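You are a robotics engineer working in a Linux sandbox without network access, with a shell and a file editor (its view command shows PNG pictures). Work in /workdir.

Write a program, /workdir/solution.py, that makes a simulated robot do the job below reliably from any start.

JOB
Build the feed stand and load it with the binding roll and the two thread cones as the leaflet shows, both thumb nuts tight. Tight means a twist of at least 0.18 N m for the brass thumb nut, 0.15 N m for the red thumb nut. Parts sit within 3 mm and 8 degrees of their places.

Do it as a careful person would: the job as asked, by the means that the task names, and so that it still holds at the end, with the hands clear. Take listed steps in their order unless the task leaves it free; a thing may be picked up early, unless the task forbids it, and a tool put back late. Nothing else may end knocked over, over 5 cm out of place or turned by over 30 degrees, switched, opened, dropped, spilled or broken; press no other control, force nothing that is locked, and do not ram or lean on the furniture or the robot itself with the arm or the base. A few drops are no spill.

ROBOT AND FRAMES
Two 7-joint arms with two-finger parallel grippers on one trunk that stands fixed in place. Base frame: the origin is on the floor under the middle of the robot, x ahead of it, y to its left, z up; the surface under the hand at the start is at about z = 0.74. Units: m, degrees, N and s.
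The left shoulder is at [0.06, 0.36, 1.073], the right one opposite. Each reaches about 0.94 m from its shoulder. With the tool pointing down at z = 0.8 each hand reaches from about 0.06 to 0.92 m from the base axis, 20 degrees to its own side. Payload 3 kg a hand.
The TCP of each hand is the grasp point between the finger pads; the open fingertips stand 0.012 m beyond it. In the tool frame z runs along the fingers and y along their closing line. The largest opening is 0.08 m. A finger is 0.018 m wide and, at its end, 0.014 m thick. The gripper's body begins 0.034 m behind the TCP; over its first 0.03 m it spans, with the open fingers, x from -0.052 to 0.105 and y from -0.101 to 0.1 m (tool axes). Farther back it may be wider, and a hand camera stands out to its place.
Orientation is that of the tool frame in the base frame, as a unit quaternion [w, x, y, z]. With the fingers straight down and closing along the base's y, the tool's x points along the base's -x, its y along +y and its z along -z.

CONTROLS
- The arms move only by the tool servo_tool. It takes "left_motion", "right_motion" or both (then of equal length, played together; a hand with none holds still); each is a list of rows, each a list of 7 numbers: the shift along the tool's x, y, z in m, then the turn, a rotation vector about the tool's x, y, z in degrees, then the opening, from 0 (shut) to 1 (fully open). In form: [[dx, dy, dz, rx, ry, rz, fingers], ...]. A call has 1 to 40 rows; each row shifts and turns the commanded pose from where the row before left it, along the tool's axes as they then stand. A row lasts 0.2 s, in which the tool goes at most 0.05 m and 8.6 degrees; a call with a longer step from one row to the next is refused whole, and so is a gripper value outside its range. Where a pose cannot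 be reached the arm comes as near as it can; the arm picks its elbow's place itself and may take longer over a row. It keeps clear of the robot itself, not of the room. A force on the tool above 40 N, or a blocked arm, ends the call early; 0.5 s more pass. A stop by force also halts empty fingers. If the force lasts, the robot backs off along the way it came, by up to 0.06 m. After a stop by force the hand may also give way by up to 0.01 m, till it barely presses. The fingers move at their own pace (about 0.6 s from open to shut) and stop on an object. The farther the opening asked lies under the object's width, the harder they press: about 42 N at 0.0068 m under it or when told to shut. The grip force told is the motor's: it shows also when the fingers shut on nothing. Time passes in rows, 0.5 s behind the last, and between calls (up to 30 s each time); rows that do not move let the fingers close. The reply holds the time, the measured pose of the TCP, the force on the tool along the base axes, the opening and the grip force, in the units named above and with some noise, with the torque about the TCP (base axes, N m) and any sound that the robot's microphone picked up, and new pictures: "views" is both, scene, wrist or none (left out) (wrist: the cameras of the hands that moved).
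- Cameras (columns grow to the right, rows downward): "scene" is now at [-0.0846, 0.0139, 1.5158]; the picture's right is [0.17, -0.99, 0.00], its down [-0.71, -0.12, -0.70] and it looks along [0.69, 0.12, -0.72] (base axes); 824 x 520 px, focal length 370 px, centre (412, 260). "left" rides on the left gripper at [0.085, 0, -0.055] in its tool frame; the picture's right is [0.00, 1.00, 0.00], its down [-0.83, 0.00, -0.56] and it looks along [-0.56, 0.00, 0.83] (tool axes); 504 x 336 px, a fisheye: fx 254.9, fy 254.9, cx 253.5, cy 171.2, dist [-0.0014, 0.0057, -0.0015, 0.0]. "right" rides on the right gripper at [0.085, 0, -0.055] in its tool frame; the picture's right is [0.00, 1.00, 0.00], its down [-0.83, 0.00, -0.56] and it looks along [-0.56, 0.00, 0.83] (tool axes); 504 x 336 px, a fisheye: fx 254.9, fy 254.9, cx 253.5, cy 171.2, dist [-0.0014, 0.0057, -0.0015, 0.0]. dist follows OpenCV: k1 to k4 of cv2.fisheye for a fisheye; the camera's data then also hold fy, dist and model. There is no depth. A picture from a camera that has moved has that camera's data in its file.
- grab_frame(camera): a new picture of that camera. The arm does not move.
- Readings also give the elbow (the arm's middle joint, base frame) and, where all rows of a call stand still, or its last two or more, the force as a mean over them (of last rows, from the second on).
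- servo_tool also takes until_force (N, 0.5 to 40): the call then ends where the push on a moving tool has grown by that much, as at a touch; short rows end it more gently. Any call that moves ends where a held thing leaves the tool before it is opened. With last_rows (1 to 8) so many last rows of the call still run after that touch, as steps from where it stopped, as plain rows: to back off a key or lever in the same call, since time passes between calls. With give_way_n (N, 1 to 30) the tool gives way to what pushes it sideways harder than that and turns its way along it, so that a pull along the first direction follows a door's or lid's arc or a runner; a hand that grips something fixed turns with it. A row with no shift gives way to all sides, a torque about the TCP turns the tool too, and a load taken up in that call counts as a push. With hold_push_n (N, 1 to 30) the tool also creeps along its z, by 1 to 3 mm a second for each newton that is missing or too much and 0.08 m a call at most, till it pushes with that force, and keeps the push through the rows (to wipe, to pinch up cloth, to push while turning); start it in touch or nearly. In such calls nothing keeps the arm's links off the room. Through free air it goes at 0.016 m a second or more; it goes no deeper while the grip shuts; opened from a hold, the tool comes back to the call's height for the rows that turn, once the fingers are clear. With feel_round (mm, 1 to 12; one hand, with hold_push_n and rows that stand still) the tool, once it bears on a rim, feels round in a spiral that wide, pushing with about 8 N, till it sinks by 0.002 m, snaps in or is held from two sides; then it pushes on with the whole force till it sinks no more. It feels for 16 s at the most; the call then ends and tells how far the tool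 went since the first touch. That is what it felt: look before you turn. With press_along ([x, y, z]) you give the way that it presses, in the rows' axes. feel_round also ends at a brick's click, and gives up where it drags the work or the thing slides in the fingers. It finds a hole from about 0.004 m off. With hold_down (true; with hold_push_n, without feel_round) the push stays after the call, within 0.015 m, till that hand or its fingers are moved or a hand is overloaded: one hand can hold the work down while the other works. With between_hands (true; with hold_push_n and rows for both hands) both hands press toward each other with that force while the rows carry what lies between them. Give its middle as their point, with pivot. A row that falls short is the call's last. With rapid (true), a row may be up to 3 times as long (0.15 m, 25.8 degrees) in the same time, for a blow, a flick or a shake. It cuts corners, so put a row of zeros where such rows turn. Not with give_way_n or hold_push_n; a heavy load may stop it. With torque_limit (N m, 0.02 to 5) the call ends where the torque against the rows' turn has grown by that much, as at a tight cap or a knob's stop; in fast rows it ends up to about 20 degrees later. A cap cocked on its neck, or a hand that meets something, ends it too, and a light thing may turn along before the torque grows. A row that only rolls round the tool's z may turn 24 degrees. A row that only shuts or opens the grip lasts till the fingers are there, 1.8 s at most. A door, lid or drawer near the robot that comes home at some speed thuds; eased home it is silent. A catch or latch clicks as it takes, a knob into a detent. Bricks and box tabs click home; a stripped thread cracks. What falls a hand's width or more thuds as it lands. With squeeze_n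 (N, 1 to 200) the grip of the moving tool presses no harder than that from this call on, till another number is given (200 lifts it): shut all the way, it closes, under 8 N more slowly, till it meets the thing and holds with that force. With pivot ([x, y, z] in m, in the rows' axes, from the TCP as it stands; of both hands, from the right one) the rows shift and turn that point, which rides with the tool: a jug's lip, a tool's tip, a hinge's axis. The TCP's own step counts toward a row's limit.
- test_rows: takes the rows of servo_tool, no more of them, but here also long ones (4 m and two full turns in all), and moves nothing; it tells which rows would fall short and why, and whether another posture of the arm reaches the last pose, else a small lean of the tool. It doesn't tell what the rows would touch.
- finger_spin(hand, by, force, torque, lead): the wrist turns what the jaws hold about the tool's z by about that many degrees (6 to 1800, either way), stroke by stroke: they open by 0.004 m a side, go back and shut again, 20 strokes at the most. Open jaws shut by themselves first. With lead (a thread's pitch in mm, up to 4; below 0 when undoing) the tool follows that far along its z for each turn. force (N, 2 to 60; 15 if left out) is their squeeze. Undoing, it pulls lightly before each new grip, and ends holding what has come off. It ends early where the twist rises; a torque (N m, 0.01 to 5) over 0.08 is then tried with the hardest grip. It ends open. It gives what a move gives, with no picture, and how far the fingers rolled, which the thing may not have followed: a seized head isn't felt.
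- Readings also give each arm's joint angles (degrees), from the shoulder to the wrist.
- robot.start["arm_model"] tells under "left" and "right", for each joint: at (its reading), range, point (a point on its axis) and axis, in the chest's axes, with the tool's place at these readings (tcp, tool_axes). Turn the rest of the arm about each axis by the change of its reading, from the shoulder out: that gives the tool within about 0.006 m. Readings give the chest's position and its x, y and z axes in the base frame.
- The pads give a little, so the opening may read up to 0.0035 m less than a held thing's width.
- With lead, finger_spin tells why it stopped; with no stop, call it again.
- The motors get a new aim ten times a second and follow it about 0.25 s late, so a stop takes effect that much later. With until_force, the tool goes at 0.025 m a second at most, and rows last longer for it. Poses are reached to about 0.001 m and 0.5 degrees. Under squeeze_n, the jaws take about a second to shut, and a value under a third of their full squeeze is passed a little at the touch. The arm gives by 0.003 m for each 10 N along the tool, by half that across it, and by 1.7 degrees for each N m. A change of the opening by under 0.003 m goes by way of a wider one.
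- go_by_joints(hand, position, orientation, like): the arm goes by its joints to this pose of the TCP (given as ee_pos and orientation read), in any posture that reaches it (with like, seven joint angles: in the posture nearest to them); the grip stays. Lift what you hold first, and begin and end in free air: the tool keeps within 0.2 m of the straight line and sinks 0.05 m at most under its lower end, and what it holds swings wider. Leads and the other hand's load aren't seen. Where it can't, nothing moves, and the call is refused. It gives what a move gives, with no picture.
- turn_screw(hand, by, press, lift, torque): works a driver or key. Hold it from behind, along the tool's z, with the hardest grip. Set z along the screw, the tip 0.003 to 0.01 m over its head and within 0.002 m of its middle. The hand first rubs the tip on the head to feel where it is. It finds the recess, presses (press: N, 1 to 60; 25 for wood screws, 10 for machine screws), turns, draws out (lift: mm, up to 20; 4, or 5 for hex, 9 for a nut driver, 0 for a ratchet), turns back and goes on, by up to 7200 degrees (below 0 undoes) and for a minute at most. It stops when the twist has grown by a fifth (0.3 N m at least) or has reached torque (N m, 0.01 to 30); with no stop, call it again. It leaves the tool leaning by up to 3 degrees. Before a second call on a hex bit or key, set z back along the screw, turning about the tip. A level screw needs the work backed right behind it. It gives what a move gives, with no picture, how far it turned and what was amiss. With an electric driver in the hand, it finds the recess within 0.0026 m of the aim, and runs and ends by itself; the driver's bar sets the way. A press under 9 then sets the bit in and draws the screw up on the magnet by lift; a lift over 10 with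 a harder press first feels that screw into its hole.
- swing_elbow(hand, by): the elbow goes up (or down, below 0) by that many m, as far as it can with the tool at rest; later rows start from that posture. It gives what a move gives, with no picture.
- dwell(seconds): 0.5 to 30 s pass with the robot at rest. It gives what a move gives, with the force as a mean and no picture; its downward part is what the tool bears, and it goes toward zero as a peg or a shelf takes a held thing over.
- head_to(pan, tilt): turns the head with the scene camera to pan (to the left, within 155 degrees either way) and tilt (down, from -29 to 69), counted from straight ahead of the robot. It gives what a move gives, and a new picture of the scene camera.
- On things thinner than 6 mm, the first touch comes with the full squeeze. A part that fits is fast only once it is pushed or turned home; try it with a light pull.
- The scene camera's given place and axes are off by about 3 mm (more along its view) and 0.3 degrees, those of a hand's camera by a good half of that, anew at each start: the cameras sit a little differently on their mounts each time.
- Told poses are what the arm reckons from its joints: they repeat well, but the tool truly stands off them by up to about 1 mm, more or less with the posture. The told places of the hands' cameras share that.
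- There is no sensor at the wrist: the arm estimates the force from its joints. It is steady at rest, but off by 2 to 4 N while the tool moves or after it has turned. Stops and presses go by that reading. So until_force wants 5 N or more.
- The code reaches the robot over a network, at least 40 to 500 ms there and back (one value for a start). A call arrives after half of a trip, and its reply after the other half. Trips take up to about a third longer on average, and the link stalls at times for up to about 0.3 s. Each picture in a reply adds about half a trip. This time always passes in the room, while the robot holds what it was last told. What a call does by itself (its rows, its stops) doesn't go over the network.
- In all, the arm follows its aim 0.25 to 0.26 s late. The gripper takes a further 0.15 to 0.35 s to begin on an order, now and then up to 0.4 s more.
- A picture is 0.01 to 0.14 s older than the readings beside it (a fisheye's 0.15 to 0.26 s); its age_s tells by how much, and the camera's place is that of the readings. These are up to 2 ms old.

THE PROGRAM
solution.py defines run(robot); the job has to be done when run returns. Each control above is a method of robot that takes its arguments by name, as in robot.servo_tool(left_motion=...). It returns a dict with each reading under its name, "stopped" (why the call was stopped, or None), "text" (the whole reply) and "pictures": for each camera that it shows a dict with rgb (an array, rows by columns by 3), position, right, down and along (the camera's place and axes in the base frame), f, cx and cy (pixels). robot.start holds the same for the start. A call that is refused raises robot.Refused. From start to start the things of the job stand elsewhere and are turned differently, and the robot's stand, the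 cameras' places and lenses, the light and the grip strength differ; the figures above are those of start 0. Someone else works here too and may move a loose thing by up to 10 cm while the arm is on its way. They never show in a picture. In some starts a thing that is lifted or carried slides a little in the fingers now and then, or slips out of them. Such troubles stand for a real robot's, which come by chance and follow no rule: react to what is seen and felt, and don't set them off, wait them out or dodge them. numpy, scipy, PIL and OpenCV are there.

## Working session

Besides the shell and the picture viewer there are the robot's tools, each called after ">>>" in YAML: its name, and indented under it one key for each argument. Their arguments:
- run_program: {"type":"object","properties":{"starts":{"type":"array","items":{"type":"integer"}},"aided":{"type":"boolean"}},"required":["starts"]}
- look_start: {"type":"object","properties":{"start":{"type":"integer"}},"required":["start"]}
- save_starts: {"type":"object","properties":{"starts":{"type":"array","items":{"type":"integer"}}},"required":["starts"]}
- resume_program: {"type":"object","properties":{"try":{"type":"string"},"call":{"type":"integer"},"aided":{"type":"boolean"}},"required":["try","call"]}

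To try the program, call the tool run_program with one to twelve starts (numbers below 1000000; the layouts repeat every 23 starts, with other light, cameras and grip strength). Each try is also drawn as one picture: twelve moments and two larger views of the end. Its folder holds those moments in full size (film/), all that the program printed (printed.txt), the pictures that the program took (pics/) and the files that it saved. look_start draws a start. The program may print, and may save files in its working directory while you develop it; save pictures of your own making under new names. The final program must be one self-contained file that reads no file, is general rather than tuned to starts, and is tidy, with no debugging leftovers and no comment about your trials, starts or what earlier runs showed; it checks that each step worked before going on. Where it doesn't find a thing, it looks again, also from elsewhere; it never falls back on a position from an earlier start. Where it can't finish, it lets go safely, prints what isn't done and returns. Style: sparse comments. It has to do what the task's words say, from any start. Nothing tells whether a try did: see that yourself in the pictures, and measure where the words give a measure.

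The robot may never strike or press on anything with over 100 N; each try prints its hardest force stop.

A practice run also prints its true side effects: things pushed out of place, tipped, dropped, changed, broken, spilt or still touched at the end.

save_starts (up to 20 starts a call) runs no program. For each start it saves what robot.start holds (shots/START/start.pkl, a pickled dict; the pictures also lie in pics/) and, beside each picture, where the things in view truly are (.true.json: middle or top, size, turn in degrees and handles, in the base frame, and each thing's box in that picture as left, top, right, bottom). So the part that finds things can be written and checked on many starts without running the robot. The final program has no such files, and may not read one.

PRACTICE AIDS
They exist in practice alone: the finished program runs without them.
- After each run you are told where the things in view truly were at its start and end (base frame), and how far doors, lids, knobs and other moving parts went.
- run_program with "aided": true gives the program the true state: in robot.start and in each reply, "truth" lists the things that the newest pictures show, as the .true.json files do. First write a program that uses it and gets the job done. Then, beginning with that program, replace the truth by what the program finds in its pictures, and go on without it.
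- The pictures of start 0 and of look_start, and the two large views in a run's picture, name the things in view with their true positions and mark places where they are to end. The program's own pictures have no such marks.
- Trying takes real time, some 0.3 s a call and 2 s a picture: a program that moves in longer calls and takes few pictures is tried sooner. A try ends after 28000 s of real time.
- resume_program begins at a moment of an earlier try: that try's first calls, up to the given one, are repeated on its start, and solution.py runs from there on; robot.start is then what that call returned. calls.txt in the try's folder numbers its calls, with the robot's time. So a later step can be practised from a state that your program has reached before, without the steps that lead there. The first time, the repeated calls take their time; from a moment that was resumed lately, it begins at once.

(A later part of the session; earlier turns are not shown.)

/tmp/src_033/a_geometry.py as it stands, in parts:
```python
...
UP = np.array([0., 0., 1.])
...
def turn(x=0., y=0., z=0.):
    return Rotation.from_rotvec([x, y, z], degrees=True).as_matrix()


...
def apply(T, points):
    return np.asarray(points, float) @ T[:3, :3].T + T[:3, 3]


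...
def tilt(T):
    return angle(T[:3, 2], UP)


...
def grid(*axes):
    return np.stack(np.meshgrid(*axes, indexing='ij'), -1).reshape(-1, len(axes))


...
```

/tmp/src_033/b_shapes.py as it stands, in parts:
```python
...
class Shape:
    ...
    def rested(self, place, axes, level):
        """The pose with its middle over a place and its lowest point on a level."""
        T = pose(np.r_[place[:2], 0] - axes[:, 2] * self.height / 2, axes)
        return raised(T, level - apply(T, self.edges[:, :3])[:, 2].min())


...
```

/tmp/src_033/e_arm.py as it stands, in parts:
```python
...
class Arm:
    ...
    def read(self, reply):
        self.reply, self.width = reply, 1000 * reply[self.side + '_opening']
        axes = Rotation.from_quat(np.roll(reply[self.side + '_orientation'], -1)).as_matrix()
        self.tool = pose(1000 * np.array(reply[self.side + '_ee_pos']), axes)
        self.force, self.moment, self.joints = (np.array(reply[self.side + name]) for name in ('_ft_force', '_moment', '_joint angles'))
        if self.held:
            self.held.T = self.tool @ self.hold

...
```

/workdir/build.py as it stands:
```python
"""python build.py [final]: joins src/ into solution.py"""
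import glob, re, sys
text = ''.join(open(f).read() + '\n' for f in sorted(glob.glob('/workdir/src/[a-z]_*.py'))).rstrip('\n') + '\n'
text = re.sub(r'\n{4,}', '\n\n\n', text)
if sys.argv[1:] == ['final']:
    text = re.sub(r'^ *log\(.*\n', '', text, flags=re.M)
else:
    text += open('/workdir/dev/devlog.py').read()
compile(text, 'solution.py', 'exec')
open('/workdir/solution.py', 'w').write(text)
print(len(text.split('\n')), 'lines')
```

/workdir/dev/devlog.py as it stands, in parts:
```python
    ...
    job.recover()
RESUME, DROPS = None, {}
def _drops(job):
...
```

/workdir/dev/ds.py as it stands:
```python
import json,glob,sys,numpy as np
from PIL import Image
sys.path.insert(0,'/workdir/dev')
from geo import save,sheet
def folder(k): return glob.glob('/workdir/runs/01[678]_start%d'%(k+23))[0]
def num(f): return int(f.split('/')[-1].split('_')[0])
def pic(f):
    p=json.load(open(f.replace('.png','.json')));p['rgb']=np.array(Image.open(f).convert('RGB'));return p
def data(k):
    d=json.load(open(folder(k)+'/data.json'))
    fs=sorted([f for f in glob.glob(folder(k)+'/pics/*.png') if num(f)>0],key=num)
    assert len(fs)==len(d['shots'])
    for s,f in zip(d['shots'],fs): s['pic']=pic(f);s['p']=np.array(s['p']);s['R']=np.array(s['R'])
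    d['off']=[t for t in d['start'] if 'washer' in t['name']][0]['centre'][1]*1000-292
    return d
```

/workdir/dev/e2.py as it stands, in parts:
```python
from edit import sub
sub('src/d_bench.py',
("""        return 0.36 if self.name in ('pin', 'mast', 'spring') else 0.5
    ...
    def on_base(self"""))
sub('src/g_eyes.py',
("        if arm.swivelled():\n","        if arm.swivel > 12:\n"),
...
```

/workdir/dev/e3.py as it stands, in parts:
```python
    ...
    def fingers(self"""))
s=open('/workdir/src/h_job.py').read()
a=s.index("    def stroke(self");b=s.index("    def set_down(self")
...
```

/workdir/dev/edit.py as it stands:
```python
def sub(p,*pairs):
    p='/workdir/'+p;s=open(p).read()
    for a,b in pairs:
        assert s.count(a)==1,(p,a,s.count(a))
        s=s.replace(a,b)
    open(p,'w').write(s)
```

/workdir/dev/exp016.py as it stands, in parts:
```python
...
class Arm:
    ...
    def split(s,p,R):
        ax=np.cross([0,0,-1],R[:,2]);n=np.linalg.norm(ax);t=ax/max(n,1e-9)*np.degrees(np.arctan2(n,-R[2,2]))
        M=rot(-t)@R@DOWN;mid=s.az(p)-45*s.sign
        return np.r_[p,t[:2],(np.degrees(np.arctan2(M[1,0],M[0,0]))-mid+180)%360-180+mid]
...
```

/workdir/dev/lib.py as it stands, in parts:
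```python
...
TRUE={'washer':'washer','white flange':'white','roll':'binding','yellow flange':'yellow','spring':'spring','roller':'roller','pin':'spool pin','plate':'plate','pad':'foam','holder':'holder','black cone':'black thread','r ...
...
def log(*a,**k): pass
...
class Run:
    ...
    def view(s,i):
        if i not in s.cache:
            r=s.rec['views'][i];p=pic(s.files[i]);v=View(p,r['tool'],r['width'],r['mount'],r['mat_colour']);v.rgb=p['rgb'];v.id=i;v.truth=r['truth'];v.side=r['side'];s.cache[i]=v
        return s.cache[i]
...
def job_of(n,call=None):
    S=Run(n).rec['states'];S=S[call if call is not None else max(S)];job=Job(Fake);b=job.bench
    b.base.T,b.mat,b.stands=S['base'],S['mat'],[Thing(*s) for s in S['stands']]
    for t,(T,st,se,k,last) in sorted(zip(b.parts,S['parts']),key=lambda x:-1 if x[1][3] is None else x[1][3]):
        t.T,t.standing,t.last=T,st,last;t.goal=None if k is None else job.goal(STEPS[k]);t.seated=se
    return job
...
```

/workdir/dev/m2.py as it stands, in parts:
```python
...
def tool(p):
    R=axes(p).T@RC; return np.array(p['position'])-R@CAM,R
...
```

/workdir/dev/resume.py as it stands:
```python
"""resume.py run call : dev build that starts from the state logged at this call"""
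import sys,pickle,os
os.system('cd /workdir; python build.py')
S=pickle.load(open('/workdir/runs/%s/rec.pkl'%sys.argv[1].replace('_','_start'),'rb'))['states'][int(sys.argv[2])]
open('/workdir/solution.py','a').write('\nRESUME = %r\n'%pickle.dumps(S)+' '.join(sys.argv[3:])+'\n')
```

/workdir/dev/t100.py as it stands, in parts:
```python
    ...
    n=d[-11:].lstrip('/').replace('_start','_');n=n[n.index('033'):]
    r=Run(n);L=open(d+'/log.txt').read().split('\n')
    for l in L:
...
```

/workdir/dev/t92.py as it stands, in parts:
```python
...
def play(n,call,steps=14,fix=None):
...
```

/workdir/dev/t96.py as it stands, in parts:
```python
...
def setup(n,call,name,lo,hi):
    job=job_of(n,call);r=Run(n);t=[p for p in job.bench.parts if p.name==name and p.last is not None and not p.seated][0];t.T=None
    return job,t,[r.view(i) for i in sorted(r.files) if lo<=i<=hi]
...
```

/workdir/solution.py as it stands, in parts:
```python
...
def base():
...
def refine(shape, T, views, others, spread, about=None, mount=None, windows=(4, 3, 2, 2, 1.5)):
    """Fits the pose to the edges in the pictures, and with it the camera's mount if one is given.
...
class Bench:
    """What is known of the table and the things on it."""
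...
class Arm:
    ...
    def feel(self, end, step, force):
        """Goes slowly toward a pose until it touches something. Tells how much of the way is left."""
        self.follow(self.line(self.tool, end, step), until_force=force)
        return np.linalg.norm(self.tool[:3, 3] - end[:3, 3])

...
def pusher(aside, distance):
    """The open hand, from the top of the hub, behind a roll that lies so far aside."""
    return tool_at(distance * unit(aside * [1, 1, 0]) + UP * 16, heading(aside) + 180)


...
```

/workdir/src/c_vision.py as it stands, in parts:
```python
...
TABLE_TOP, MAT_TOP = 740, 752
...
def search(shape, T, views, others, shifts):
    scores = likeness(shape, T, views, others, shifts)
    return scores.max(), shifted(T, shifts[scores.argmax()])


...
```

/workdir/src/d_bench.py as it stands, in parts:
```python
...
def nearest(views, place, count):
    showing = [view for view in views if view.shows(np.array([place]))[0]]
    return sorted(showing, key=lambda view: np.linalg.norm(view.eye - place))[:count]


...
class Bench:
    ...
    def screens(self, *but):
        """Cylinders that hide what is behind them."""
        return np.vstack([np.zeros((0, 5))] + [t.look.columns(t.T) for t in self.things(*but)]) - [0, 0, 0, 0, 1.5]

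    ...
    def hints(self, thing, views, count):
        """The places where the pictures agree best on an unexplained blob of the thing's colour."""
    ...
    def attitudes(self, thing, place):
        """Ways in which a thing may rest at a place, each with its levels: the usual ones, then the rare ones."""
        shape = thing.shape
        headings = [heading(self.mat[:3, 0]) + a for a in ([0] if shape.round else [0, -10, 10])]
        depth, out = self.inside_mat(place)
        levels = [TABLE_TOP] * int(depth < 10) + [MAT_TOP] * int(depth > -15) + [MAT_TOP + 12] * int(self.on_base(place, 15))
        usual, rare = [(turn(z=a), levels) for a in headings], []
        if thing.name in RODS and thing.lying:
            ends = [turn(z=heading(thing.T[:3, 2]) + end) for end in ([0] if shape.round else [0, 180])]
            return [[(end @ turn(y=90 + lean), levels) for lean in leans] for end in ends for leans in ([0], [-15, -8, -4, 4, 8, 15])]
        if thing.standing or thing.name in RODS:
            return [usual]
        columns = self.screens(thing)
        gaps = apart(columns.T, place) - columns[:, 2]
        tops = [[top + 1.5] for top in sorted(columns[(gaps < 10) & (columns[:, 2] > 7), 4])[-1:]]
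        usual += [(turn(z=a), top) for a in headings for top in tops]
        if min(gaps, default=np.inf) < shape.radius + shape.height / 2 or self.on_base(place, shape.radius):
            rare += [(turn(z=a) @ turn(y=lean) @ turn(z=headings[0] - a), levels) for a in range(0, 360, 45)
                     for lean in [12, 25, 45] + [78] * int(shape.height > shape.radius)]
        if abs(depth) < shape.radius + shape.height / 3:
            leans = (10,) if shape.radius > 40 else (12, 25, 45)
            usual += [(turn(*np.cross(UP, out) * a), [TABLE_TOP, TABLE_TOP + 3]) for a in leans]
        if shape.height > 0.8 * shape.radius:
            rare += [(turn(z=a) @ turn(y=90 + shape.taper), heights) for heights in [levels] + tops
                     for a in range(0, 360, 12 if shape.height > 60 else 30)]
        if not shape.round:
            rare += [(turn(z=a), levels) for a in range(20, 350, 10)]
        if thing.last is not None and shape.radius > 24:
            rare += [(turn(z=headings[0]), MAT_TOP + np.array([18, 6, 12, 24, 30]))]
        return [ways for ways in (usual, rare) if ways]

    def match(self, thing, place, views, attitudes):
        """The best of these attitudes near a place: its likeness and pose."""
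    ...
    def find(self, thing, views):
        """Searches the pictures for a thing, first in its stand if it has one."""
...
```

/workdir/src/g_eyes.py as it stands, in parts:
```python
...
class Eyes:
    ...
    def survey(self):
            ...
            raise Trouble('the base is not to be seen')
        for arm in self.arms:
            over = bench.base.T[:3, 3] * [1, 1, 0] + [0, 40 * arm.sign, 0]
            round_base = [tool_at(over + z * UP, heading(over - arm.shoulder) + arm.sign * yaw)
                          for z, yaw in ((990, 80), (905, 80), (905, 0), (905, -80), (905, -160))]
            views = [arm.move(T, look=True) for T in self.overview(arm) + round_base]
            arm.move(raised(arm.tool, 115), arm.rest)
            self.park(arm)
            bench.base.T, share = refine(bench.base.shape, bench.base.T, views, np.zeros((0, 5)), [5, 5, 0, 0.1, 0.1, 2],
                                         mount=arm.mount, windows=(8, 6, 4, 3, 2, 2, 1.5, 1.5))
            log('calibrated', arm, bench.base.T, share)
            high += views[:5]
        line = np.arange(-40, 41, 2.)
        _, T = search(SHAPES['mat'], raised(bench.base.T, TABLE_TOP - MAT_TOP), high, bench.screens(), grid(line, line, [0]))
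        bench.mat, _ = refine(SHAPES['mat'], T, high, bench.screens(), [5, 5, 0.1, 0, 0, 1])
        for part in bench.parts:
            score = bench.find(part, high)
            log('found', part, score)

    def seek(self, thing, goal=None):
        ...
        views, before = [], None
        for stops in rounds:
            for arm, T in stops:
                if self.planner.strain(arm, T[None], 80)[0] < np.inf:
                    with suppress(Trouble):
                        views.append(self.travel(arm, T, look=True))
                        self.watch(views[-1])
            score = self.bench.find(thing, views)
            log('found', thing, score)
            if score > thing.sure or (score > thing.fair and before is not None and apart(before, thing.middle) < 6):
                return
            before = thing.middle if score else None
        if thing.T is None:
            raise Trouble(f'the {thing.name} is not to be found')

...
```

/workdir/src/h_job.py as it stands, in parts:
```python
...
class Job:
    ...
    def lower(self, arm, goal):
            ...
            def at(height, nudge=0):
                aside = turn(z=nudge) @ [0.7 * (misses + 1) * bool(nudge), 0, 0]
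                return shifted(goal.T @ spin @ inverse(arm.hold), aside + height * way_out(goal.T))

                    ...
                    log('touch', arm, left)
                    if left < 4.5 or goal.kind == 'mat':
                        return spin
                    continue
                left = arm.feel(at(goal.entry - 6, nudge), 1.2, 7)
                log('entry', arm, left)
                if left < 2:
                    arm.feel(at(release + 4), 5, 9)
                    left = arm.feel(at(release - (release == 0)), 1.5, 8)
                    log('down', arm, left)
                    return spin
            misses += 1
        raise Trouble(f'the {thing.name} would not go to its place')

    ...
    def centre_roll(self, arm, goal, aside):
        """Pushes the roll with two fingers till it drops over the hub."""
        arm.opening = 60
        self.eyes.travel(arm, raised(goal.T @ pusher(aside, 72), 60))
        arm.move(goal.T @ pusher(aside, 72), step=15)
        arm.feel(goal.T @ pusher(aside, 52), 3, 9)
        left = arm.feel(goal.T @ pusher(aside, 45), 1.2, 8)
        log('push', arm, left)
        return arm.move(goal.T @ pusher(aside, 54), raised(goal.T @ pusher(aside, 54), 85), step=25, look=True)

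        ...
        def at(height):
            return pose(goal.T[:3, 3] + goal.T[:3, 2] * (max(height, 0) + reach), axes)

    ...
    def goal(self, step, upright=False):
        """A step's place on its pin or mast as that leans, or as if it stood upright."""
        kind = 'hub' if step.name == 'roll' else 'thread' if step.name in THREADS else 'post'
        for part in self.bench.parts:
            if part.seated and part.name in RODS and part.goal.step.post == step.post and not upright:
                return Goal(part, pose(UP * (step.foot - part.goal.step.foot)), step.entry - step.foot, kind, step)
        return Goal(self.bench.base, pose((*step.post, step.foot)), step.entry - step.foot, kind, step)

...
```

```bash
cd /workdir/dev; export OMP_NUM_THREADS=1; cat > t103.py <<'EOF'
from lib import *
import time,re
for d in sys.argv[1:]:
    n=d;r=Run(n);L=open(r.dir+'/log.txt').read().split('\n')
    for k,l in enumerate(L):
        m=re.search(r'FORCED DROP ([a-z ]+) \[|TROUBLE the ([a-z ]+) slipped',l)
        if not m: continue
        name=m.group(1) or m.group(2);call=int(l.split()[0])
        c=min(c for c in r.rec['states'] if c>=call);job=job_of(n,c);b=job.bench
        T=[p for p in b.parts if p.name==name and p.T is None]
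        nxt=[int(x.split()[0]) for x in L[k:] if 'found '+name in x or 'PLAN' in x][:1]
        if not T or not nxt: continue
        t=T[0];ids=[i for i in sorted(r.files) if c<i<=nxt[0]];V=[r.view(i) for i in ids]
        if not V: continue
        tr=[q for v in V for q in (v.truth or []) if TRUE.get(name,'?') in q['name']]
        t0=time.time();s=b.find(t,V)
        old=[x for x in L[k:] if 'found '+name in x][:1]
        e=min([(np.linalg.norm(t.middle-1000*np.array(q['centre'])),q['tilt']) for q in tr],default=(-1,0)) if s else (-1,0)
        print(n,c,name,'%.2f'%s,s and (np.round(t.middle).tolist(),int(tilt(t.T))),'err %.1f t%d'%e,'%.0fs'%(time.time()-t0),'| old',old and old[0].split('found '+name)[1],flush=True)
EOF
(python t103.py 033_0 033_10 033_12 033_13 033_15 033_17 > /tmp/o1 2>&1) & (python t103.py 033_2 033_20 033_3 033_4 033_7 033_8 > /tmp/o2 2>&1); wait; cat /tmp/o1 /tmp/o2 | cut -c1-150 | head -100
```

```text
033_0 66 white flange 0.91 ([719.0, 243.0, 772.0], 0) err 0.7 t1 0s | old  0.91 [719.3, 242.6, 764.1] t0 False
033_0 133 spring 0.85 ([664.0, 281.0, 760.0], 0) err 0.8 t0 0s | old  0.81 [663.7, 281.4, 752.0] t0 False
033_0 268 pin 0.66 ([626.0, -79.0, 806.0], 0) err 1.4 t0 1s | old  0.66 [625.5, -79.4, 764.0] t0 False
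033_0 349 pad 0.94 ([696.0, -14.0, 782.0], 33) err 1.1 t34 1s | old  0.92 [695.2, -15.6, 777.9] t32 False
033_0 771 guide 1.02 ([863.0, 182.0, 774.0], 0) err -1.0 t0 0s | old  1.01 [863.1, 182.3, 762.9] t0 False
033_0 800 red nut 1.00 ([597.0, -361.0, 760.0], 0) err -1.0 t0 0s | old  1.0 [596.7, -361.0, 752.0] t0 False
033_10 66 white flange 0.94 ([833.0, 411.0, 760.0], 0) err 1.3 t0 0s | old  0.94 [832.6, 411.1, 752.0] t0 False
033_10 130 spring 0.99 ([684.0, 152.0, 809.0], 0) err 1.6 t0 0s | old  0.0
033_10 170 pin 0.64 ([644.0, -89.0, 806.0], 0) err 1.0 t0 1s | old  0.64 [643.6, -89.2, 764.0] t0 False
033_10 249 pad 0.94 ([696.0, -62.0, 781.0], 33) err 0.4 t33 1s | old  0.94 [695.5, -63.9, 777.3] t33 False
033_10 613 guide 0.70 ([852.0, 133.0, 763.0], 0) err -1.0 t0 8s | old  0.72 [852.1, 132.6, 772.6] t179 False
033_12 73 white flange 0.90 ([781.0, 291.0, 784.0], 0) err 0.5 t0 0s | old  1.1 [780.7, 291.0, 778.4] t179 False
033_12 118 pin 0.48 ([593.0, -155.0, 794.0], 0) err 0.8 t0 1s | old  0.48 [593.2, -155.1, 752.0] t0 False
033_12 203 pad 0.96 ([696.0, -14.0, 782.0], 33) err 0.6 t33 1s | old  0.73 [695.9, -15.6, 764.0] t0 False
033_12 622 guide 0.84 ([862.0, 180.0, 778.0], 0) err -1.0 t0 0s | old  0.81 [862.0, 180.3, 766.8] t0 False
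033_12 655 red nut 1.01 ([760.0, -314.0, 760.0], 0) err -1.0 t0 0s | old  1.01 [759.9, -314.1, 752.0] t0 False
033_13 81 roll 0.90 ([788.0, 270.0, 778.0], 17) err 0.5 t17 1s | old  0.9 [789.0, 266.1, 765.7] t17 False
033_13 115 yellow flange 0.90 ([614.0, 478.0, 761.0], 0) err 0.8 t0 0s | old []
033_13 196 plate 0.75 ([748.0, -92.0, 768.0], 0) err 1.3 t0 0s | old  0.75 [748.2, -92.3, 764.0] t0 False
033_13 240 pad 0.73 ([713.0, -62.0, 768.0], 0) err 18.0 t45 0s | old  0.73 [712.6, -61.6, 764.0] t0 False
033_13 460 holder 0.91 ([806.0, -54.0, 767.0], 95) err 0.5 t96 2s | old  0.91 [786.3, -53.8, 769.3] t95 False
033_13 474 holder 0.96 ([807.0, -54.0, 767.0], 95) err 0.4 t96 1s | old  0.96 [787.1, -54.3, 769.3] t95 False
033_13 565 mast 0.62 ([793.0, -174.0, 842.0], 0) err -1.0 t0 1s | old  0.62 [793.4, -174.0, 752.0] t0 False
033_15 36 roller 0.88 ([620.0, 286.0, 763.0], 89) err 0.8 t90 2s | old  0.88 [623.8, 300.3, 762.7] t89 False
033_15 145 spring 0.80 ([652.0, 321.0, 769.0], 0) err 0.8 t0 0s | old  0.43 [653.1, 320.0, 755.7] t8 False
033_15 183 brass nut 0.97 ([572.0, 106.0, 760.0], 0) err -1.0 t0 0s | old  0.97 [571.7, 105.7, 752.0] t0 False
033_15 293 pin 0.67 ([627.0, -79.0, 806.0], 0) err 0.5 t0 1s | old  0.67 [626.8, -78.5, 764.0] t0 False
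033_15 420 mast 0.65 ([845.0, -338.0, 842.0], 0) err -1.0 t0 1s | old  0.65 [844.9, -337.8, 752.0] t0 False
033_15 475 black cone 0.87 ([666.0, -250.0, 773.0], 96) err 0.9 t97 5s | old  0.87 [629.1, -224.4, 778.7] t96 False
033_15 551 guide 0.95 ([839.0, 150.0, 765.0], 10) err -1.0 t0 2s | old  0.75 [840.0, 149.3, 752.0] t0 False
033_17 36 roller 0.92 ([594.0, 295.0, 776.0], 0) err 1.2 t0 0s | old  0.92 [594.2, 295.3, 760.9] t0 False
033_17 135 spring 0.78 ([653.0, 323.0, 769.0], 0) err 1.1 t0 0s | old  0.0
033_17 180 pin 0.50 ([593.0, -156.0, 794.0], 0) err 0.9 t0 1s | old  0.5 [592.7, -155.9, 752.0] t0 False
033_17 323 mast 0.88 ([591.0, -52.0, 758.0], 89) err -1.0 t0 2s | old  0.88 [590.3, -142.2, 758.0] t89 False
033_2 36 roller 0.00 0 err -1.0 t0 3s | old  0.0
033_2 144 spring 0.81 ([662.0, 239.0, 760.0], 0) err -1.0 t0 0s | old  0.62 [662.2, 239.1, 752.0] t0 False
033_2 176 brass nut 0.74 ([751.0, 77.0, 778.0], 49) err -1.0 t0 24s | old  0.9 [740.1, 78.5, 779.5] t89 False
033_2 420 pin 0.52 ([593.0, -206.0, 794.0], 0) err -1.0 t0 1s | old  0.52 [592.9, -206.1, 752.0] t0 False
033_2 561 black cone 0.90 ([564.0, -151.0, 797.0], 0) err -1.0 t0 0s | old  0.9 [563.8, -150.8, 752.0] t0 False
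033_2 611 mast 0.67 ([846.0, -388.0, 842.0], 0) err -1.0 t0 1s | old  0.67 [845.6, -388.1, 752.0] t0 False
033_2 640 guide 0.80 ([814.0, 68.0, 752.0], 9) err -1.0 t0 0s | old  0.76 [812.0, 68.0, 741.0] t9 False
033_20 51 washer 1.01 ([709.0, 191.0, 757.0], 0) err 5.0 t19 0s | old  1.01 [709.3, 190.8, 755.0] t0 False
033_20 131 spring 0.98 ([681.0, 158.0, 808.0], 0) err 1.2 t0 0s | old  0.0
033_20 173 pin 0.80 ([630.0, -137.0, 768.0], 89) err 2.1 t90 1s | old  0.8 [620.5, -178.2, 768.0] t89 False
033_20 217 plate 0.71 ([713.0, -91.0, 781.0], 30) err 2.8 t32 5s | old  0.0
033_20 649 holder 0.92 ([745.0, -63.0, 814.0], 0) err 1.1 t0 1s | old  0.92 [745.2, -63.0, 793.5] t0 False
033_20 693 mast 0.66 ([845.0, -389.0, 842.0], 0) err -1.0 t0 1s | old  0.66 [845.0, -389.3, 752.0] t0 False
033_20 739 red nut 1.02 ([802.0, -281.0, 760.0], 0) err -1.0 t0 2s | old  1.02 [801.8, -281.5, 752.0] t0 False
033_3 51 washer 1.14 ([707.0, 266.0, 766.0], 0) err 1.0 t0 0s | old  1.13 [707.1, 265.9, 764.0] t0 False
033_3 81 white flange 0.93 ([837.0, 507.0, 760.0], 0) err 1.6 t0 0s | old  0.93 [837.4, 507.4, 752.0] t0 False
033_3 151 spring 1.01 ([683.0, 252.0, 807.0], 0) err 0.5 t0 0s | old  0.0
033_3 194 pin 0.53 ([593.0, -105.0, 794.0], 0) err 0.4 t0 1s | old  0.53 [593.3, -105.3, 752.0] t0 False
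033_3 248 plate 0.73 ([727.0, -3.0, 768.0], 0) err 1.3 t0 0s | old  0.72 [727.2, -2.6, 764.0] t0 False
033_3 328 holder 0.93 ([689.0, -311.0, 772.0], 0) err 0.3 t0 1s | old  0.93 [689.1, -310.9, 752.0] t0 False
033_3 340 holder 0.69 ([684.0, -135.0, 772.0], 0) err 0.7 t0 3s | old  0.67 [683.7, -135.2, 752.0] t0 False
033_3 402 red cone 0.96 ([760.0, -284.0, 797.0], 0) err 0.9 t0 0s | old  0.96 [759.9, -283.8, 752.0] t0 False
033_3 432 mast 0.71 ([845.0, -289.0, 842.0], 0) err -1.0 t0 1s | old  0.71 [845.0, -288.6, 752.0] t0 False
033_3 478 red nut 1.03 ([735.0, -310.0, 760.0], 0) err -1.0 t0 0s | old  1.03 [734.9, -310.2, 752.0] t0 False
033_4 66 white flange 0.95 ([799.0, 472.0, 760.0], 0) err 0.8 t0 0s | old  0.95 [799.0, 472.3, 752.0] t0 False
033_4 132 spring 0.80 ([664.0, 331.0, 760.0], 0) err 0.7 t0 0s | old  0.8 [663.5, 330.6, 752.0] t0 False
033_4 257 pin 0.48 ([593.0, -104.0, 794.0], 0) err 0.5 t0 1s | old  0.48 [592.8, -104.5, 752.0] t0 False
033_4 292 pin 0.51 ([593.0, -158.0, 794.0], 0) err 0.5 t0 1s | old  0.52 [592.5, -157.7, 752.0] t0 False
033_4 364 pad 0.75 ([693.0, 36.0, 770.0], 0) err 11.2 t33 0s | old  0.84 [693.3, 35.6, 764.0] t0 False
033_4 877 guide 0.74 ([812.0, 173.0, 752.0], 9) err -1.0 t0 0s | old  0.74 [809.9, 172.6, 741.4] t9 False
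033_4 944 red nut 0.00 0 err -1.0 t0 4s | old  0.0
033_7 66 white flange 0.90 ([766.0, 353.0, 776.0], 16) err 1.0 t17 1s | old  0.91 [768.6, 351.3, 767.5] t179 False
033_7 146 spring 0.80 ([663.0, 280.0, 760.0], 0) err 1.3 t0 0s | old  0.8 [663.5, 279.9, 752.0] t0 False
033_7 281 pin 0.48 ([593.0, -156.0, 794.0], 0) err 1.1 t0 1s | old  0.48 [593.4, -156.0, 752.0] t0 False
033_7 367 pad 0.97 ([697.0, -13.0, 780.0], 32) err 1.2 t33 1s | old  0.73 [696.3, -15.9, 764.0] t0 False
033_7 777 guide 1.00 ([863.0, 181.0, 774.0], 0) err -1.0 t0 0s | old  0.99 [862.7, 181.5, 762.8] t0 False
033_7 806 red nut 1.03 ([609.0, -318.0, 760.0], 0) err -1.0 t0 0s | old  1.03 [609.4, -317.8, 752.0] t0 False
033_8 73 white flange 0.94 ([794.0, 349.0, 781.0], 22) err 0.5 t22 1s | old  0.94 [795.6, 346.1, 774.0] t22 False
033_8 141 spring 0.76 ([663.0, 281.0, 760.0], 0) err 0.4 t0 0s | old  0.76 [663.2, 280.6, 752.0] t0 False
033_8 276 pin 0.55 ([593.0, -155.0, 794.0], 0) err 1.1 t0 1s | old  0.55 [593.2, -155.0, 752.0] t0 False
033_8 363 pad 0.99 ([698.0, -17.0, 782.0], 36) err 0.9 t36 1s | old  0.73 [697.3, -19.8, 764.0] t0 False
033_8 791 guide 1.01 ([861.0, 183.0, 789.0], 12) err -1.0 t0 2s | old  0.74 [861.1, 180.1, 766.0] t0 False
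033_8 831 red nut 1.01 ([693.0, -213.0, 760.0], 0) err -1.0 t0 0s | old  1.01 [693.3, -212.8, 752.0] t0 False
```

```bash
cd /workdir/dev; export OMP_NUM_THREADS=1; cat > t104.py <<'EOF'
from lib import *
from t96 import setup
import time
for n,c,name,lo,hi in [('033_2',176,'brass nut',177,181),('033_10',613,'guide',614,618)]:
    job,t,V=setup(n,c,name,lo,hi);b=job.bench
    for k,place in enumerate(b.hints(t,V,4)):
        t0=time.time();A=b.attitudes(t,place);R=[b.match(t,place,V,w) for w in A]
        print(name,np.round(place),[len(w) for w in A],[('%.2f'%s,np.round(apply(T,UP*t.shape.height/2)).tolist(),int(tilt(T))) for s,T in R],'%.1fs'%(time.time()-t0))
        if k>3: break
place=np.array([853,132,770.]);others=b.screens(t);Vn=nearest(V,place,6);line=np.arange(-8,9,2.);res=[]
for lx,ly,a in grid(range(-30,31,10),range(-30,11,5),[-6,0,6]):
    T=t.shape.rested(place,turn(lx,ly)@turn(z=a),MAT_TOP);res.append((*search(t.shape,T,Vn,others,grid(line,line,[0,4,8])),lx,ly,a))
res.sort(key=first,reverse=True);print([(round(float(r[0]),2),np.round(r[1][:3,3]).tolist(),*map(int,r[2:])) for r in res[:4]])
EOF
python t104.py 2>&1 | cut -c1-220 | head -20
```

```text
brass nut [635. 164. 886.] [1, 36] [('0.09', [635.0, 171.0, 760.0], 0), ('0.12', [628.0, 172.0, 768.0], 89)] 0.5s
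brass nut [723. 110. 806.] [2, 48] [('0.47', [726.0, 126.0, 807.0], 0), ('0.52', [727.0, 110.0, 815.0], 89)] 0.4s
brass nut [715. 130. 806.] [2, 48] [('0.47', [726.0, 126.0, 807.0], 0), ('0.53', [724.0, 126.0, 815.0], 89)] 0.4s
brass nut [695. 138. 806.] [2, 48] [('0.45', [690.0, 151.0, 807.0], 0), ('0.51', [702.0, 152.0, 815.0], 90)] 0.4s
brass nut [676. 130. 806.] [2, 48] [('0.00', [695.0, 110.0, 807.0], 0), ('0.44', [671.0, 113.0, 815.0], 90)] 0.4s
guide [863. 132. 849.] [7, 58] [('0.70', [852.0, 133.0, 759.0], 0), ('0.59', [848.0, 129.0, 762.0], 0)] 1.5s
guide [853. 136. 770.] [7, 58] [('0.70', [852.0, 133.0, 759.0], 0), ('0.59', [857.0, 137.0, 761.0], 0)] 1.5s
guide [703.  11. 770.] [6, 58] [('0.36', [701.0, 4.0, 775.0], 0), ('0.47', [684.0, 13.0, 814.0], 41)] 1.5s
guide [723. 176. 770.] [3, 58] [('0.39', [708.0, 177.0, 763.0], 0), ('0.64', [715.0, 178.0, 760.0], 0)] 2.0s
guide [760. 133. 770.] [6, 58] [('0.43', [756.0, 129.0, 775.0], 0), ('0.57', [759.0, 118.0, 760.0], 0)] 1.6s
[(0.78, [852.0, 134.0, 774.0], 0, -25, -6), (0.77, [850.0, 134.0, 780.0], 0, -30, -6), (0.73, [853.0, 134.0, 767.0], 0, -20, -6), (0.71, [850.0, 136.0, 784.0], -10, -30, -6)]
```

```bash
cd /workdir; python - <<'EOF'
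import sys; sys.path.insert(0,'/workdir/dev')
from edit import sub
sub('src/d_bench.py',("""turn(z=headings[0] - a), levels) for a in range(0, 360, 45)
""","""turn(z=way - a), levels) for a in range(0, 360, 45) for way in headings
"""),
("else [0, -10, 10])]","else [0, -7, 7, -14, 14])]"),
("for a in range(20, 350, 10)]","for a in range(21, 340, 7)]"))
EOF
cd dev; export OMP_NUM_THREADS=1; (python t104.py 2>&1 | cut -c1-220 | grep guide | head -3; python t92.py 033_0:358 033_4:373 033_7:376 2>&1 | cut -c1-160 | head -50) > /tmp/o1 & (python t19.py $(seq 0 22) 2>&1 | cut -c1-330 > /tmp/o2); wait; cat /tmp/o1 /tmp/o2 | head -90
```

```text
guide [863. 132. 849.] [11, 167] [('0.70', [852.0, 133.0, 759.0], 0), ('0.94', [845.0, 134.0, 788.0], 29)] 4.9s
guide [853. 136. 770.] [11, 167] [('0.70', [852.0, 133.0, 759.0], 0), ('0.94', [845.0, 134.0, 788.0], 29)] 4.5s
guide [703.  11. 770.] [10, 167] [('0.37', [698.0, -2.0, 763.0], 0), ('0.55', [689.0, 8.0, 819.0], 40)] 3.2s
Traceback (most recent call last):
  File "/workdir/dev/t92.py", line 24, in <module>
    n,c=a.split(':');play(n,int(c))
                     ~~~~^^^^^^^^^^
  File "/workdir/dev/t92.py", line 9, in play
    und=job.undone;last=max(rank(p) for p in b.parts if p.seated);skip=[s for s in und() if STEPS.index(s)<last and (s.name!=STEPS[last].name or last>16)]
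                                                                                                                             ~~~~~^^^^^^
TypeError: list indices must be integers or slices, not float
0 22s brass nut:l>mat[816, 370] c4.9 p17 h0 | holder:r c5.3 p45 h0 | mast:r>mat[576, 60] c0.9 p0 h0 | red nut:r>mat[676, -170] c4.6 p9 h0
1 13s 
2 22s brass nut:r c3.0 p0 h0 | red nut:r>mat[676, -220] c6.3 p25 h0
3 16s brass nut:l>mat[596, 420] c6.9 p52 h0 | holder:r c3.6 p25 h0 | red nut:r>mat[676, -120] c3.5 p0 h0
4 14s holder:r c7.1 p39 h0
5 12s 
6 13s red nut:r>mat[676, -290] c6.7 p45 h0
7 15s brass nut:l>mat[746, 360] c4.9 p17 h0 | black cone:r>mat[666, -180] c2.3 p25 h0 | holder:r c4.7 p32 h0
8 15s white flange:l c4.1 p25 h14 | brass nut:l>mat[816, 370] c5.0 p17 h0 | holder:r c2.8 p17 h0
9 14s red nut:r>mat[676, -170] c5.0 p17 h0
10 9s mast:r>mat[576, 10] c0.8 p0 h0 | red cone:r c2.9 p32 h0
11 13s brass nut:l>mat[816, 370] c3.7 p9 h0
12 12s mast:r>mat[576, 60] c0.9 p0 h0 | holder:r c3.5 p32 h0
13 12s holder:r c5.1 p52 h0 | red nut:r>mat[676, -170] c6.8 p25 h0
14 13s brass nut:l>mat[816, 370] c4.4 p9 h0
15 26s mast:r>mat[576, 60] c0.9 p0 h0 | holder:r>mat[635, -328] c16.6 p70 h0 | holder:r c7.4 p52 h14
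16 15s black cone:r c3.1 p32 h0 | red nut:r>mat[676, -120] c3.5 p0 h0
17 11s brass nut:l>mat[806, 370] c5.2 p25 h0 | mast:r>mat[576, 60] c0.8 p0 h0
18 22s mast:r>mat[576, 60] c0.9 p0 h0 | holder:r>mat[596, -361] c16.5 p77 h0 | holder:r c4.3 p45 h0
19 25s brass nut:l>mat[676, 440] c6.4 p39 h0 | red nut:r>mat[676, -120] c5.3 p17 h0
20 18s mast:r>mat[576, 10] c0.9 p0 h0 | holder:r c4.0 p32 h0
21 18s mast:r>mat[576, 60] c0.8 p0 h0 | holder:r c2.9 p25 h0
22 20s white flange:l c2.5 p9 h17 | brass nut:l>mat[816, 370] c4.0 p9 h0 | mast:r>mat[576, 60] c0.9 p0 h0 | holder:r c3.7 p32 h0
```

```bash
cd /workdir/dev; sed -i 's/last=max(rank(p) for p in b.parts if p.seated)/last=max(STEPS.index(p.goal.step) for p in b.parts if p.seated)/' t92.py; export OMP_NUM_THREADS=1; for r in 0 4 7 8 10 12; do sed -n '/FORCED DROP pad/,$p' ../runs/033_start$r/log.txt | grep -m2 -E "PLAN" | cut -c1-120; done; (python t92.py 033_0:358 2>&1 | cut -c1-160 | head -20)
```

```text
 358   812 PLAN pad none
 375   867 PLAN pad none
 371   861 PLAN pad none
 395   957 PLAN pad none
 377  1042 PLAN pad none
 393  1103 PLAN pad none
 372  1001 PLAN pad none
 384  1050 PLAN pad none
 257   713 PLAN pad none
 273   765 PLAN pad none
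 212   625 PLAN pad none
 229   684 PLAN pad none
033_0 358 pad -> pad right cost 0.8 pitch 0 GOAL 0.4s
```

```bash
cd /workdir/dev; cat > t105.py <<'EOF'
from t92 import *
for n,c0,c in [('033_0',349,358),('033_7',367,377),('033_10',249,257),('033_12',203,212)]:
    def fix(job):
        r=Run(n);V=[r.view(i) for i in sorted(r.files) if c0<i<=c];t=[p for p in job.bench.parts if p.name=='pad' and p.T is None][0]
        print(job.bench.find(t,V),np.round(t.middle),tilt(t.T))
    play(n,c,20,fix)
EOF
OMP_NUM_THREADS=1 python t105.py 2>&1 | cut -c1-160 | head -60
```

```text
0.9430771804305751 [696. -14. 782.] 33.638605579906844
033_0 358 pad -> pin left cost 0.2 pitch 0 to [ 593. -155.  751.] t0 9.8s
033_0 358 pin -> pin right cost 0.3 pitch 0 to [ 592. -208.  752.] t0 6.4s
033_0 358 pin -> plate right cost 0.4 pitch 0 to [ 675. -190.  752.] t0 4.9s
033_0 358 pin -> pad left cost 4.8 pitch 39 FETCH 2.1s
033_0 358 pin -> plate left cost 1.2 pitch 0 to [595. 390. 752.] t0 0.5s
033_0 358 pin -> pin left cost 0.2 pitch 0 GOAL 0.4s
033_0 358 pin -> pin right cost 0.3 pitch 0 GOAL 0.3s
033_0 358 plate -> plate right cost 1.3 pitch 0 GOAL 0.5s
033_0 358 plate -> plate left cost 2.1 pitch 0 GOAL 0.3s
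033_0 358 pad -> pad right cost 0.8 pitch 0 GOAL 0.4s
0.9697749573896054 [697. -13. 780.] 33.14961576180108
033_7 377 pad -> pin left cost 0.2 pitch 0 to [ 592. -155.  752.] t0 8.6s
033_7 377 pin -> pin right cost 0.4 pitch 0 to [ 593. -208.  751.] t0 7.8s
033_7 377 pin -> plate right cost 0.5 pitch 0 to [ 666. -180.  753.] t0 6.2s
033_7 377 pin -> pad left cost 5.8 pitch 45 FETCH 1.7s
033_7 377 pin -> plate left cost 1.2 pitch 0 to [595. 390. 751.] t0 0.5s
033_7 377 pin -> pin left cost 0.2 pitch 0 GOAL 0.3s
033_7 377 pin -> pin right cost 0.4 pitch 0 GOAL 0.3s
033_7 377 plate -> plate right cost 1.3 pitch 0 GOAL 0.4s
033_7 377 plate -> plate left cost 2.1 pitch 0 GOAL 0.3s
033_7 377 pad -> pad right cost 0.8 pitch 0 GOAL 0.5s
0.9369237185745831 [696. -62. 781.] 32.97841433907248
033_10 257 pad -> pin right cost 0.4 pitch 0 to [ 593. -205.  751.] t0 8.2s
033_10 257 pin -> pin right cost 0.5 pitch 0 to [ 593. -257.  752.] t0 8.5s
033_10 257 pin -> plate right cost 0.6 pitch 0 to [ 665. -230.  752.] t0 7.5s
033_10 257 pin -> pad left cost 6.8 pitch 61 FETCH 1.3s
033_10 257 pin -> plate left cost 1.1 pitch 9 to [595. 330. 752.] t0 0.6s
033_10 257 pin -> pin right cost 0.4 pitch 0 GOAL 0.3s
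033_10 257 pin -> pin right cost 0.5 pitch 0 GOAL 0.2s
033_10 257 plate -> plate right cost 1.5 pitch 0 GOAL 0.5s
033_10 257 plate -> plate left cost 2.4 pitch 0 GOAL 0.3s
033_10 257 pad -> pad right cost 0.8 pitch 0 GOAL 0.4s
0.9549866855539242 [696. -14. 781.] 33.06834224171976
033_12 212 pad -> pin left cost 0.2 pitch 0 to [ 592. -155.  752.] t0 13.7s
033_12 212 pin -> pin right cost 0.4 pitch 0 to [ 593. -207.  750.] t0 9.7s
033_12 212 pin -> plate right cost 0.5 pitch 0 to [ 665. -180.  752.] t0 8.2s
033_12 212 pin -> pad left cost 5.3 pitch 45 FETCH 1.8s
033_12 212 pin -> plate left cost 0.5 pitch 0 to [695. 390. 752.] t0 0.2s
033_12 212 pin -> pin left cost 0.2 pitch 0 GOAL 0.4s
033_12 212 pin -> pin right cost 0.4 pitch 0 GOAL 0.3s
033_12 212 plate -> plate left cost 1.3 pitch 0 GOAL 0.5s
033_12 212 plate -> plate right cost 1.3 pitch 0 GOAL 0.3s
033_12 212 pad -> pad right cost 0.8 pitch 0 GOAL 0.6s
```

```bash
cd /workdir; grep -n "PLAN red nut" runs/033_start15/log.txt runs/033_start3/log.txt | cut -c1-150; python dev/resume.py 033_0 349
```

```text
runs/033_start15/log.txt:360: 593  1411 PLAN red nut red nut right cost 1.7 pitch 0 from [637.0, -388.0, 745.0] 
runs/033_start15/log.txt:362: 595  1417 PLAN red nut red nut right cost 5.4 pitch 9 from [637.0, -393.0, 740.0] to [675.0, -170.0, 752.0]
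runs/033_start15/log.txt:365: 597  1425 PLAN red nut red nut right cost 1.4 pitch 0 from [637.0, -393.0, 740.0] 
runs/033_start3/log.txt:290: 467  1206 PLAN red nut red nut right cost 3.5 pitch 0 from [759.0, -388.0, 740.0] to [676.0, -120.0, 752.0]
runs/033_start3/log.txt:298: 483  1249 PLAN red nut red nut right cost 3.5 pitch 0 from [735.0, -310.0, 752.0] to [676.0, -120.0, 752.0]
runs/033_start3/log.txt:305: 495  1279 PLAN red nut red nut left cost 1.0 pitch 0 from [676.0, -120.0, 752.0] 
2044 lines
```

>>> resume_program:
  try: "033_start0"
  call: 349
  aided: true

```text
start 0: the program ran to its end; ended at 1626 s after 385 calls; force stops 0; side effects: none; picture: runs/034_start0/film.png
truly, at the start (base frame, m): red felt washer middle [0.72, 0.292, 0.763], turned -90.0 degrees; white reel flange middle [0.78, 0.45, 0.759], turned 119.0 degrees; small binding roll middle [0.82, 0.298, 0.764], turned -90.0 degrees; yellow reel flange middle [0.615, 0.489, 0.76], turned 170.0 degrees; brake spring middle [0.653, 0.322, 0.769], turned -90.0 degrees; green guide roller middle [0.593, 0.295, 0.776], turned -90.0 degrees; spool pin middle [0.593, -0.155, 0.794], turned -90.0 degrees; spool plate middle [0.835, -0.168, 0.765], turned -90.0 degrees; orange foam pad middle [0.747, -0.168, 0.765], turned -90.0 degrees; cone holder middle [0.838, -0.41, 0.755], turned -167.0 degrees; small black thread cone middle [0.921, -0.357, 0.785], turned -27.0 degrees; spool pin middle [0.593, -0.207, 0.794], turned -90.0 degrees; spool plate middle [0.835, -0.256, 0.765], turned -90.0 degrees; orange foam pad middle [0.747, -0.256, 0.765], turned -90.0 degrees; cone holder middle [0.819, -0.099, 0.772], turned 46.0 degrees; small red thread cone middle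 [0.665, -0.316, 0.797], turned 133.0 degrees
truly, at the end (base frame, m): white reel flange middle [0.693, 0.161, 0.775], turned -56.0 degrees; small binding roll middle [0.694, 0.16, 0.783], turned -179.0 degrees; yellow reel flange middle [0.693, 0.161, 0.804], turned 111.0 degrees; brake spring middle [0.694, 0.162, 0.821], turned 0.0 degrees; green guide roller middle [0.638, 0.091, 0.779], turned 169.0 degrees; spool plate middle [0.676, -0.059, 0.786], turned -159.0 degrees; orange foam pad middle [0.676, -0.059, 0.789], turned -66.0 degrees; small black thread cone middle [0.677, 0.039, 0.838], turned 63.0 degrees; spool plate middle [0.677, 0.039, 0.786], turned -70.0 degrees; orange foam pad middle [0.676, 0.039, 0.789], turned 0.0 degrees; small red thread cone middle [0.676, -0.06, 0.838], turned 133.0 degrees; square mast middle [0.74, -0.01, 0.854], turned -90.0 degrees; thread guide arm middle [0.71, -0.01, 0.925], turned -90.0 degrees; brass thumb nut middle [0.693, 0.161, 0.836], turned -55.0 degrees; red thumb nut middle [0.74, -0.01, 0.944], turned -79.0 degrees; door lever middle [0.389, 0.616, 1.021], turned to -0.0 degrees (shut 0.0, open 40.0)
truly, parts that move: door lever turns from 0 (shut) to 40 (open) degrees: -0 at the start, -0 to -0 on the way, -0 at the end
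The feed stand is built and loaded, and both thumb nuts are tight.
```

```bash
cd /workdir; grep -E "PLAN|TROUBLE|found" runs/034_start0/log.txt | cut -c1-130 | head -40; tail -12 runs/034_start0/log.txt | cut -c1-150
```

```text
   9   812 found pad 0.73 [697.4, -17.3, 764.0] t0 False
   9   812 PLAN pad pin left cost 0.2 pitch 0 from [676.0, 39.0, 764.0] to [593.0, -155.0, 751.0]
  25   849 PLAN pin pin right cost 0.3 pitch 0 from [677.0, -59.0, 764.0] to [592.0, -208.0, 752.0]
  41   883 PLAN pin plate right cost 0.4 pitch 0 from [676.0, 40.0, 780.0] to [675.0, -190.0, 752.0]
  53   908 PLAN pin pad left cost 1.4 pitch 0 from [697.0, -17.0, 764.0] to [595.0, 380.0, 752.0]
  55   914 PLAN pin pad left cost 6.6 pitch 52 from [696.0, -15.0, 777.0] FETCH
  69   955 found pad 1.05 [799.3, 302.8, 752.0] t0 False
  69   955 PLAN pin plate left cost 1.2 pitch 0 from [677.0, -59.0, 782.0] to [595.0, 390.0, 752.0]
  81   983 PLAN pin pin left cost 0.3 pitch 0 from [592.0, -156.0, 752.0] 
  96  1012 PLAN pin pin right cost 0.3 pitch 0 from [591.0, -208.0, 752.0] 
 112  1043 PLAN plate plate right cost 1.8 pitch 0 from [675.0, -190.0, 752.0] 
 128  1075 PLAN plate plate left cost 2.0 pitch 0 from [595.0, 389.0, 752.0] 
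 144  1108 PLAN pad pad right cost 0.8 pitch 0 from [747.0, -256.0, 761.0] 
 160  1142 PLAN pad pad left cost 1.0 pitch 0 from [799.0, 303.0, 752.0] 
 176  1175 PLAN holder holder right cost 1.1 pitch 9 from [819.0, -99.0, 752.0] 
 192  1210 PLAN holder holder right cost 5.3 pitch 45 from [844.0, -392.0, 757.0] 
 207  1245 PLAN black cone mast right cost 0.9 pitch 0 from [845.0, -338.0, 752.0] to [575.0, 60.0, 752.0]
 219  1271 PLAN black cone black cone right cost 2.4 pitch 25 from [921.0, -357.0, 742.0] 
 235  1306 PLAN red cone red cone right cost 0.0 pitch 0 from [665.0, -317.0, 753.0] 
 251  1338 PLAN mast mast right cost 0.4 pitch 0 from [574.0, 61.0, 752.0] 
 266  1368 PLAN guide guide left cost 1.8 pitch 17 from [863.0, 182.0, 763.0] 
 281  1400 PLAN red nut red nut right cost 4.6 pitch 9 from [597.0, -360.0, 752.0] to [675.0, -170.0, 752.0]
 294  1432 PLAN red nut red nut right cost 0.8 pitch 0 from [675.0, -170.0, 752.0] 
 346  1544   host base [-0.1, 0.2, 0.2] [-0.0, -0.0, -0.0] share 0.62 at [693.2, 61.2, 752.6] t0.1
 346  1544   onpost red nut [0.5, -0.5, 0.0] t0.1 score 0.77 share 0.53 
 349  1552     stroke 11 w 25.0 F [1.5, -2.6, 3.9] M [0.39, -0.32, 0.44] z 951.4 13.2
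 354  1565     stroke 11 w 25.0 F [1.3, -2.5, 5.2] M [0.41, -0.22, 0.57] z 952.3 8.2
 357  1571   host base [-0.1, -0.3, -0.2] [-0.0, -0.0, 0.0] share 0.74 at [693.1, 60.9, 752.4] t0.2
 357  1571   onpost red nut [0.4, -0.2, -0.2] t0.1 score 0.73 share 0.54 
 364  1583     stroke 30 w 24.7 F [0.4, 0.2, 1.5] M [0.04, 0.01, 0.23] z 952.1 22.2
 365  1585 twist [0.31, 0.17, 0.14, 0.16, 0.11] [-0.07 -0.06  0.12]
 373  1599     stroke 30 w 24.7 F [-0.2, 1.7, 0.9] M [-0.04, -0.06, 0.26] z 951.7 23.4
 374  1600 twist [-0.02, 0.24, -0.03, 0.26, 0.11] [-0.05 -0.04  0.15]
 382  1617   host base [0.2, -0.0, 0.0] [-0.0, -0.0, -0.0] share 0.62 at [693.4, 60.9, 752.4] t0.2
 382  1617   onpost red nut [0.4, -0.3, -0.1] t0.1 score 0.73 share 0.53 
```

```bash
cd /workdir; cat > dev/unused.py <<'EOF'
import ast,re
src=open('/workdir/solution.py').read();tree=ast.parse(src)
for f in ast.walk(tree):
    if isinstance(f,ast.FunctionDef):
        st={n.id for n in ast.walk(f) if isinstance(n,ast.Name) and isinstance(n.ctx,ast.Store)}|{a.arg for a in f.args.args}
        ld={n.id for n in ast.walk(f) if isinstance(n,ast.Name) and isinstance(n.ctx,ast.Load)}
        if st-ld-{'_','self'}: print('unused in',f.name,st-ld-{'_','self'})
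        if len(re.findall(r'\b%s\b'%f.name,src))<2 and not f.name.startswith('__') and f.name!='run': print('never called',f.name)
for n in tree.body:
    if isinstance(n,ast.Assign):
        for t in ast.walk(n.targets[0]):
            if isinstance(t,ast.Name) and len(re.findall(r'\b%s\b'%t.id,src))<2: print('unused global',t.id)
for a in set(re.findall(r'self\.(\w+)',src)):
    if len(re.findall(r'\b%s\b'%a,src))<2: print('attr',a)
print('long lines',[(i+1,len(l)) for i,l in enumerate(src.split('\n')) if len(l)>130])
EOF
python build.py final; python dev/unused.py | head -30
```

```text
1887 lines
unused in survey {'share', 'score'}
unused in centre_roll {'left'}
long lines [(757, 132), (814, 134), (959, 136), (1083, 138), (1700, 131), (1780, 133)]
```

```bash
cd /workdir; python - <<'EOF'
import sys; sys.path.insert(0,'/workdir/dev')
from edit import sub
sub('src/g_eyes.py',("""            bench.base.T, share = refine(bench.base.shape, bench.base.T, views, np.zeros((0, 5)), [5, 5, 0, 0.1, 0.1, 2],
                                         mount=arm.mount, windows=(8, 6, 4, 3, 2, 2, 1.5, 1.5))
            log('calibrated', arm, bench.base.T, share)
""","""            bench.base.T, _ = refine(bench.base.shape, bench.base.T, views, np.zeros((0, 5)), [5, 5, 0, 0.1, 0.1, 2],
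                                     mount=arm.mount, windows=(8, 6, 4, 3, 2, 2, 1.5, 1.5))
            log('calibrated', arm, bench.base.T, _)
"""),
("""            score = bench.find(part, high)
            log('found', part, score)
""","""            bench.find(part, high)
"""),
("""            log('found', thing, score)
""",""))
sub('src/h_job.py',("""        left = arm.feel(goal.T @ pusher(aside, 45), 1.2, 8)
        log('push', arm, left)
""","""        arm.feel(goal.T @ pusher(aside, 45), 1.2, 8)
        log('push', arm, 0)
"""),
("""                    left = arm.feel(at(release - (release == 0)), 1.5, 8)
                    log('down', arm, left)
""","""                    arm.feel(at(release - (release == 0)), 1.5, 8)
                    log('down', arm, arm.tool[2, 3] - at(release)[2, 3])
"""))
sub('dev/devlog.py',("RESUME, DROPS = None, {}","""_find = Bench.find
def _logged_find(self, thing, views):
    score = _find(self, thing, views); log('found', thing, score); return score
Bench.find = _logged_find
RESUME, DROPS = None, {}"""))
EOF
python build.py final; python dev/unused.py | head; for n in $(python dev/unused.py | grep -oE "\([0-9]+," | tr -d '(,'); do sed -n ${n}p solution.py; done
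```

```text
1887 lines
long lines [(757, 132), (814, 134), (959, 136), (1083, 138), (1700, 131), (1780, 133)]
        known = [apply(thing.T, thing.look.edges[:, :3]) for thing in self.things(self.base, *self.stands) if thing.name != 'guide']
            return [[(end @ turn(y=90 + lean), levels) for lean in leans] for end in ends for leans in ([0], [-15, -8, -4, 4, 8, 15])]
        self.force, self.moment, self.joints = (np.array(reply[self.side + name]) for name in ('_ft_force', '_moment', '_joint angles'))
    'holder': (29, 20, [(33, 0), (29, 4), (36, 6)]), 'red cone': (37, 25, [(80, 0), (62, 0)]), 'black cone': (37, 25, [(80, 0), (62, 0)]),
            if not (self.eyes.on_post(thing, goal, [view], 0) and thing.seated if goal.host else self.eyes.inspect(thing, [view])):
        _, spin, arm = min(((*self.planner.placing(arm, nut, grip.tool, grip.width, goal)[:2], arm) for arm in self.arms), key=first)
```

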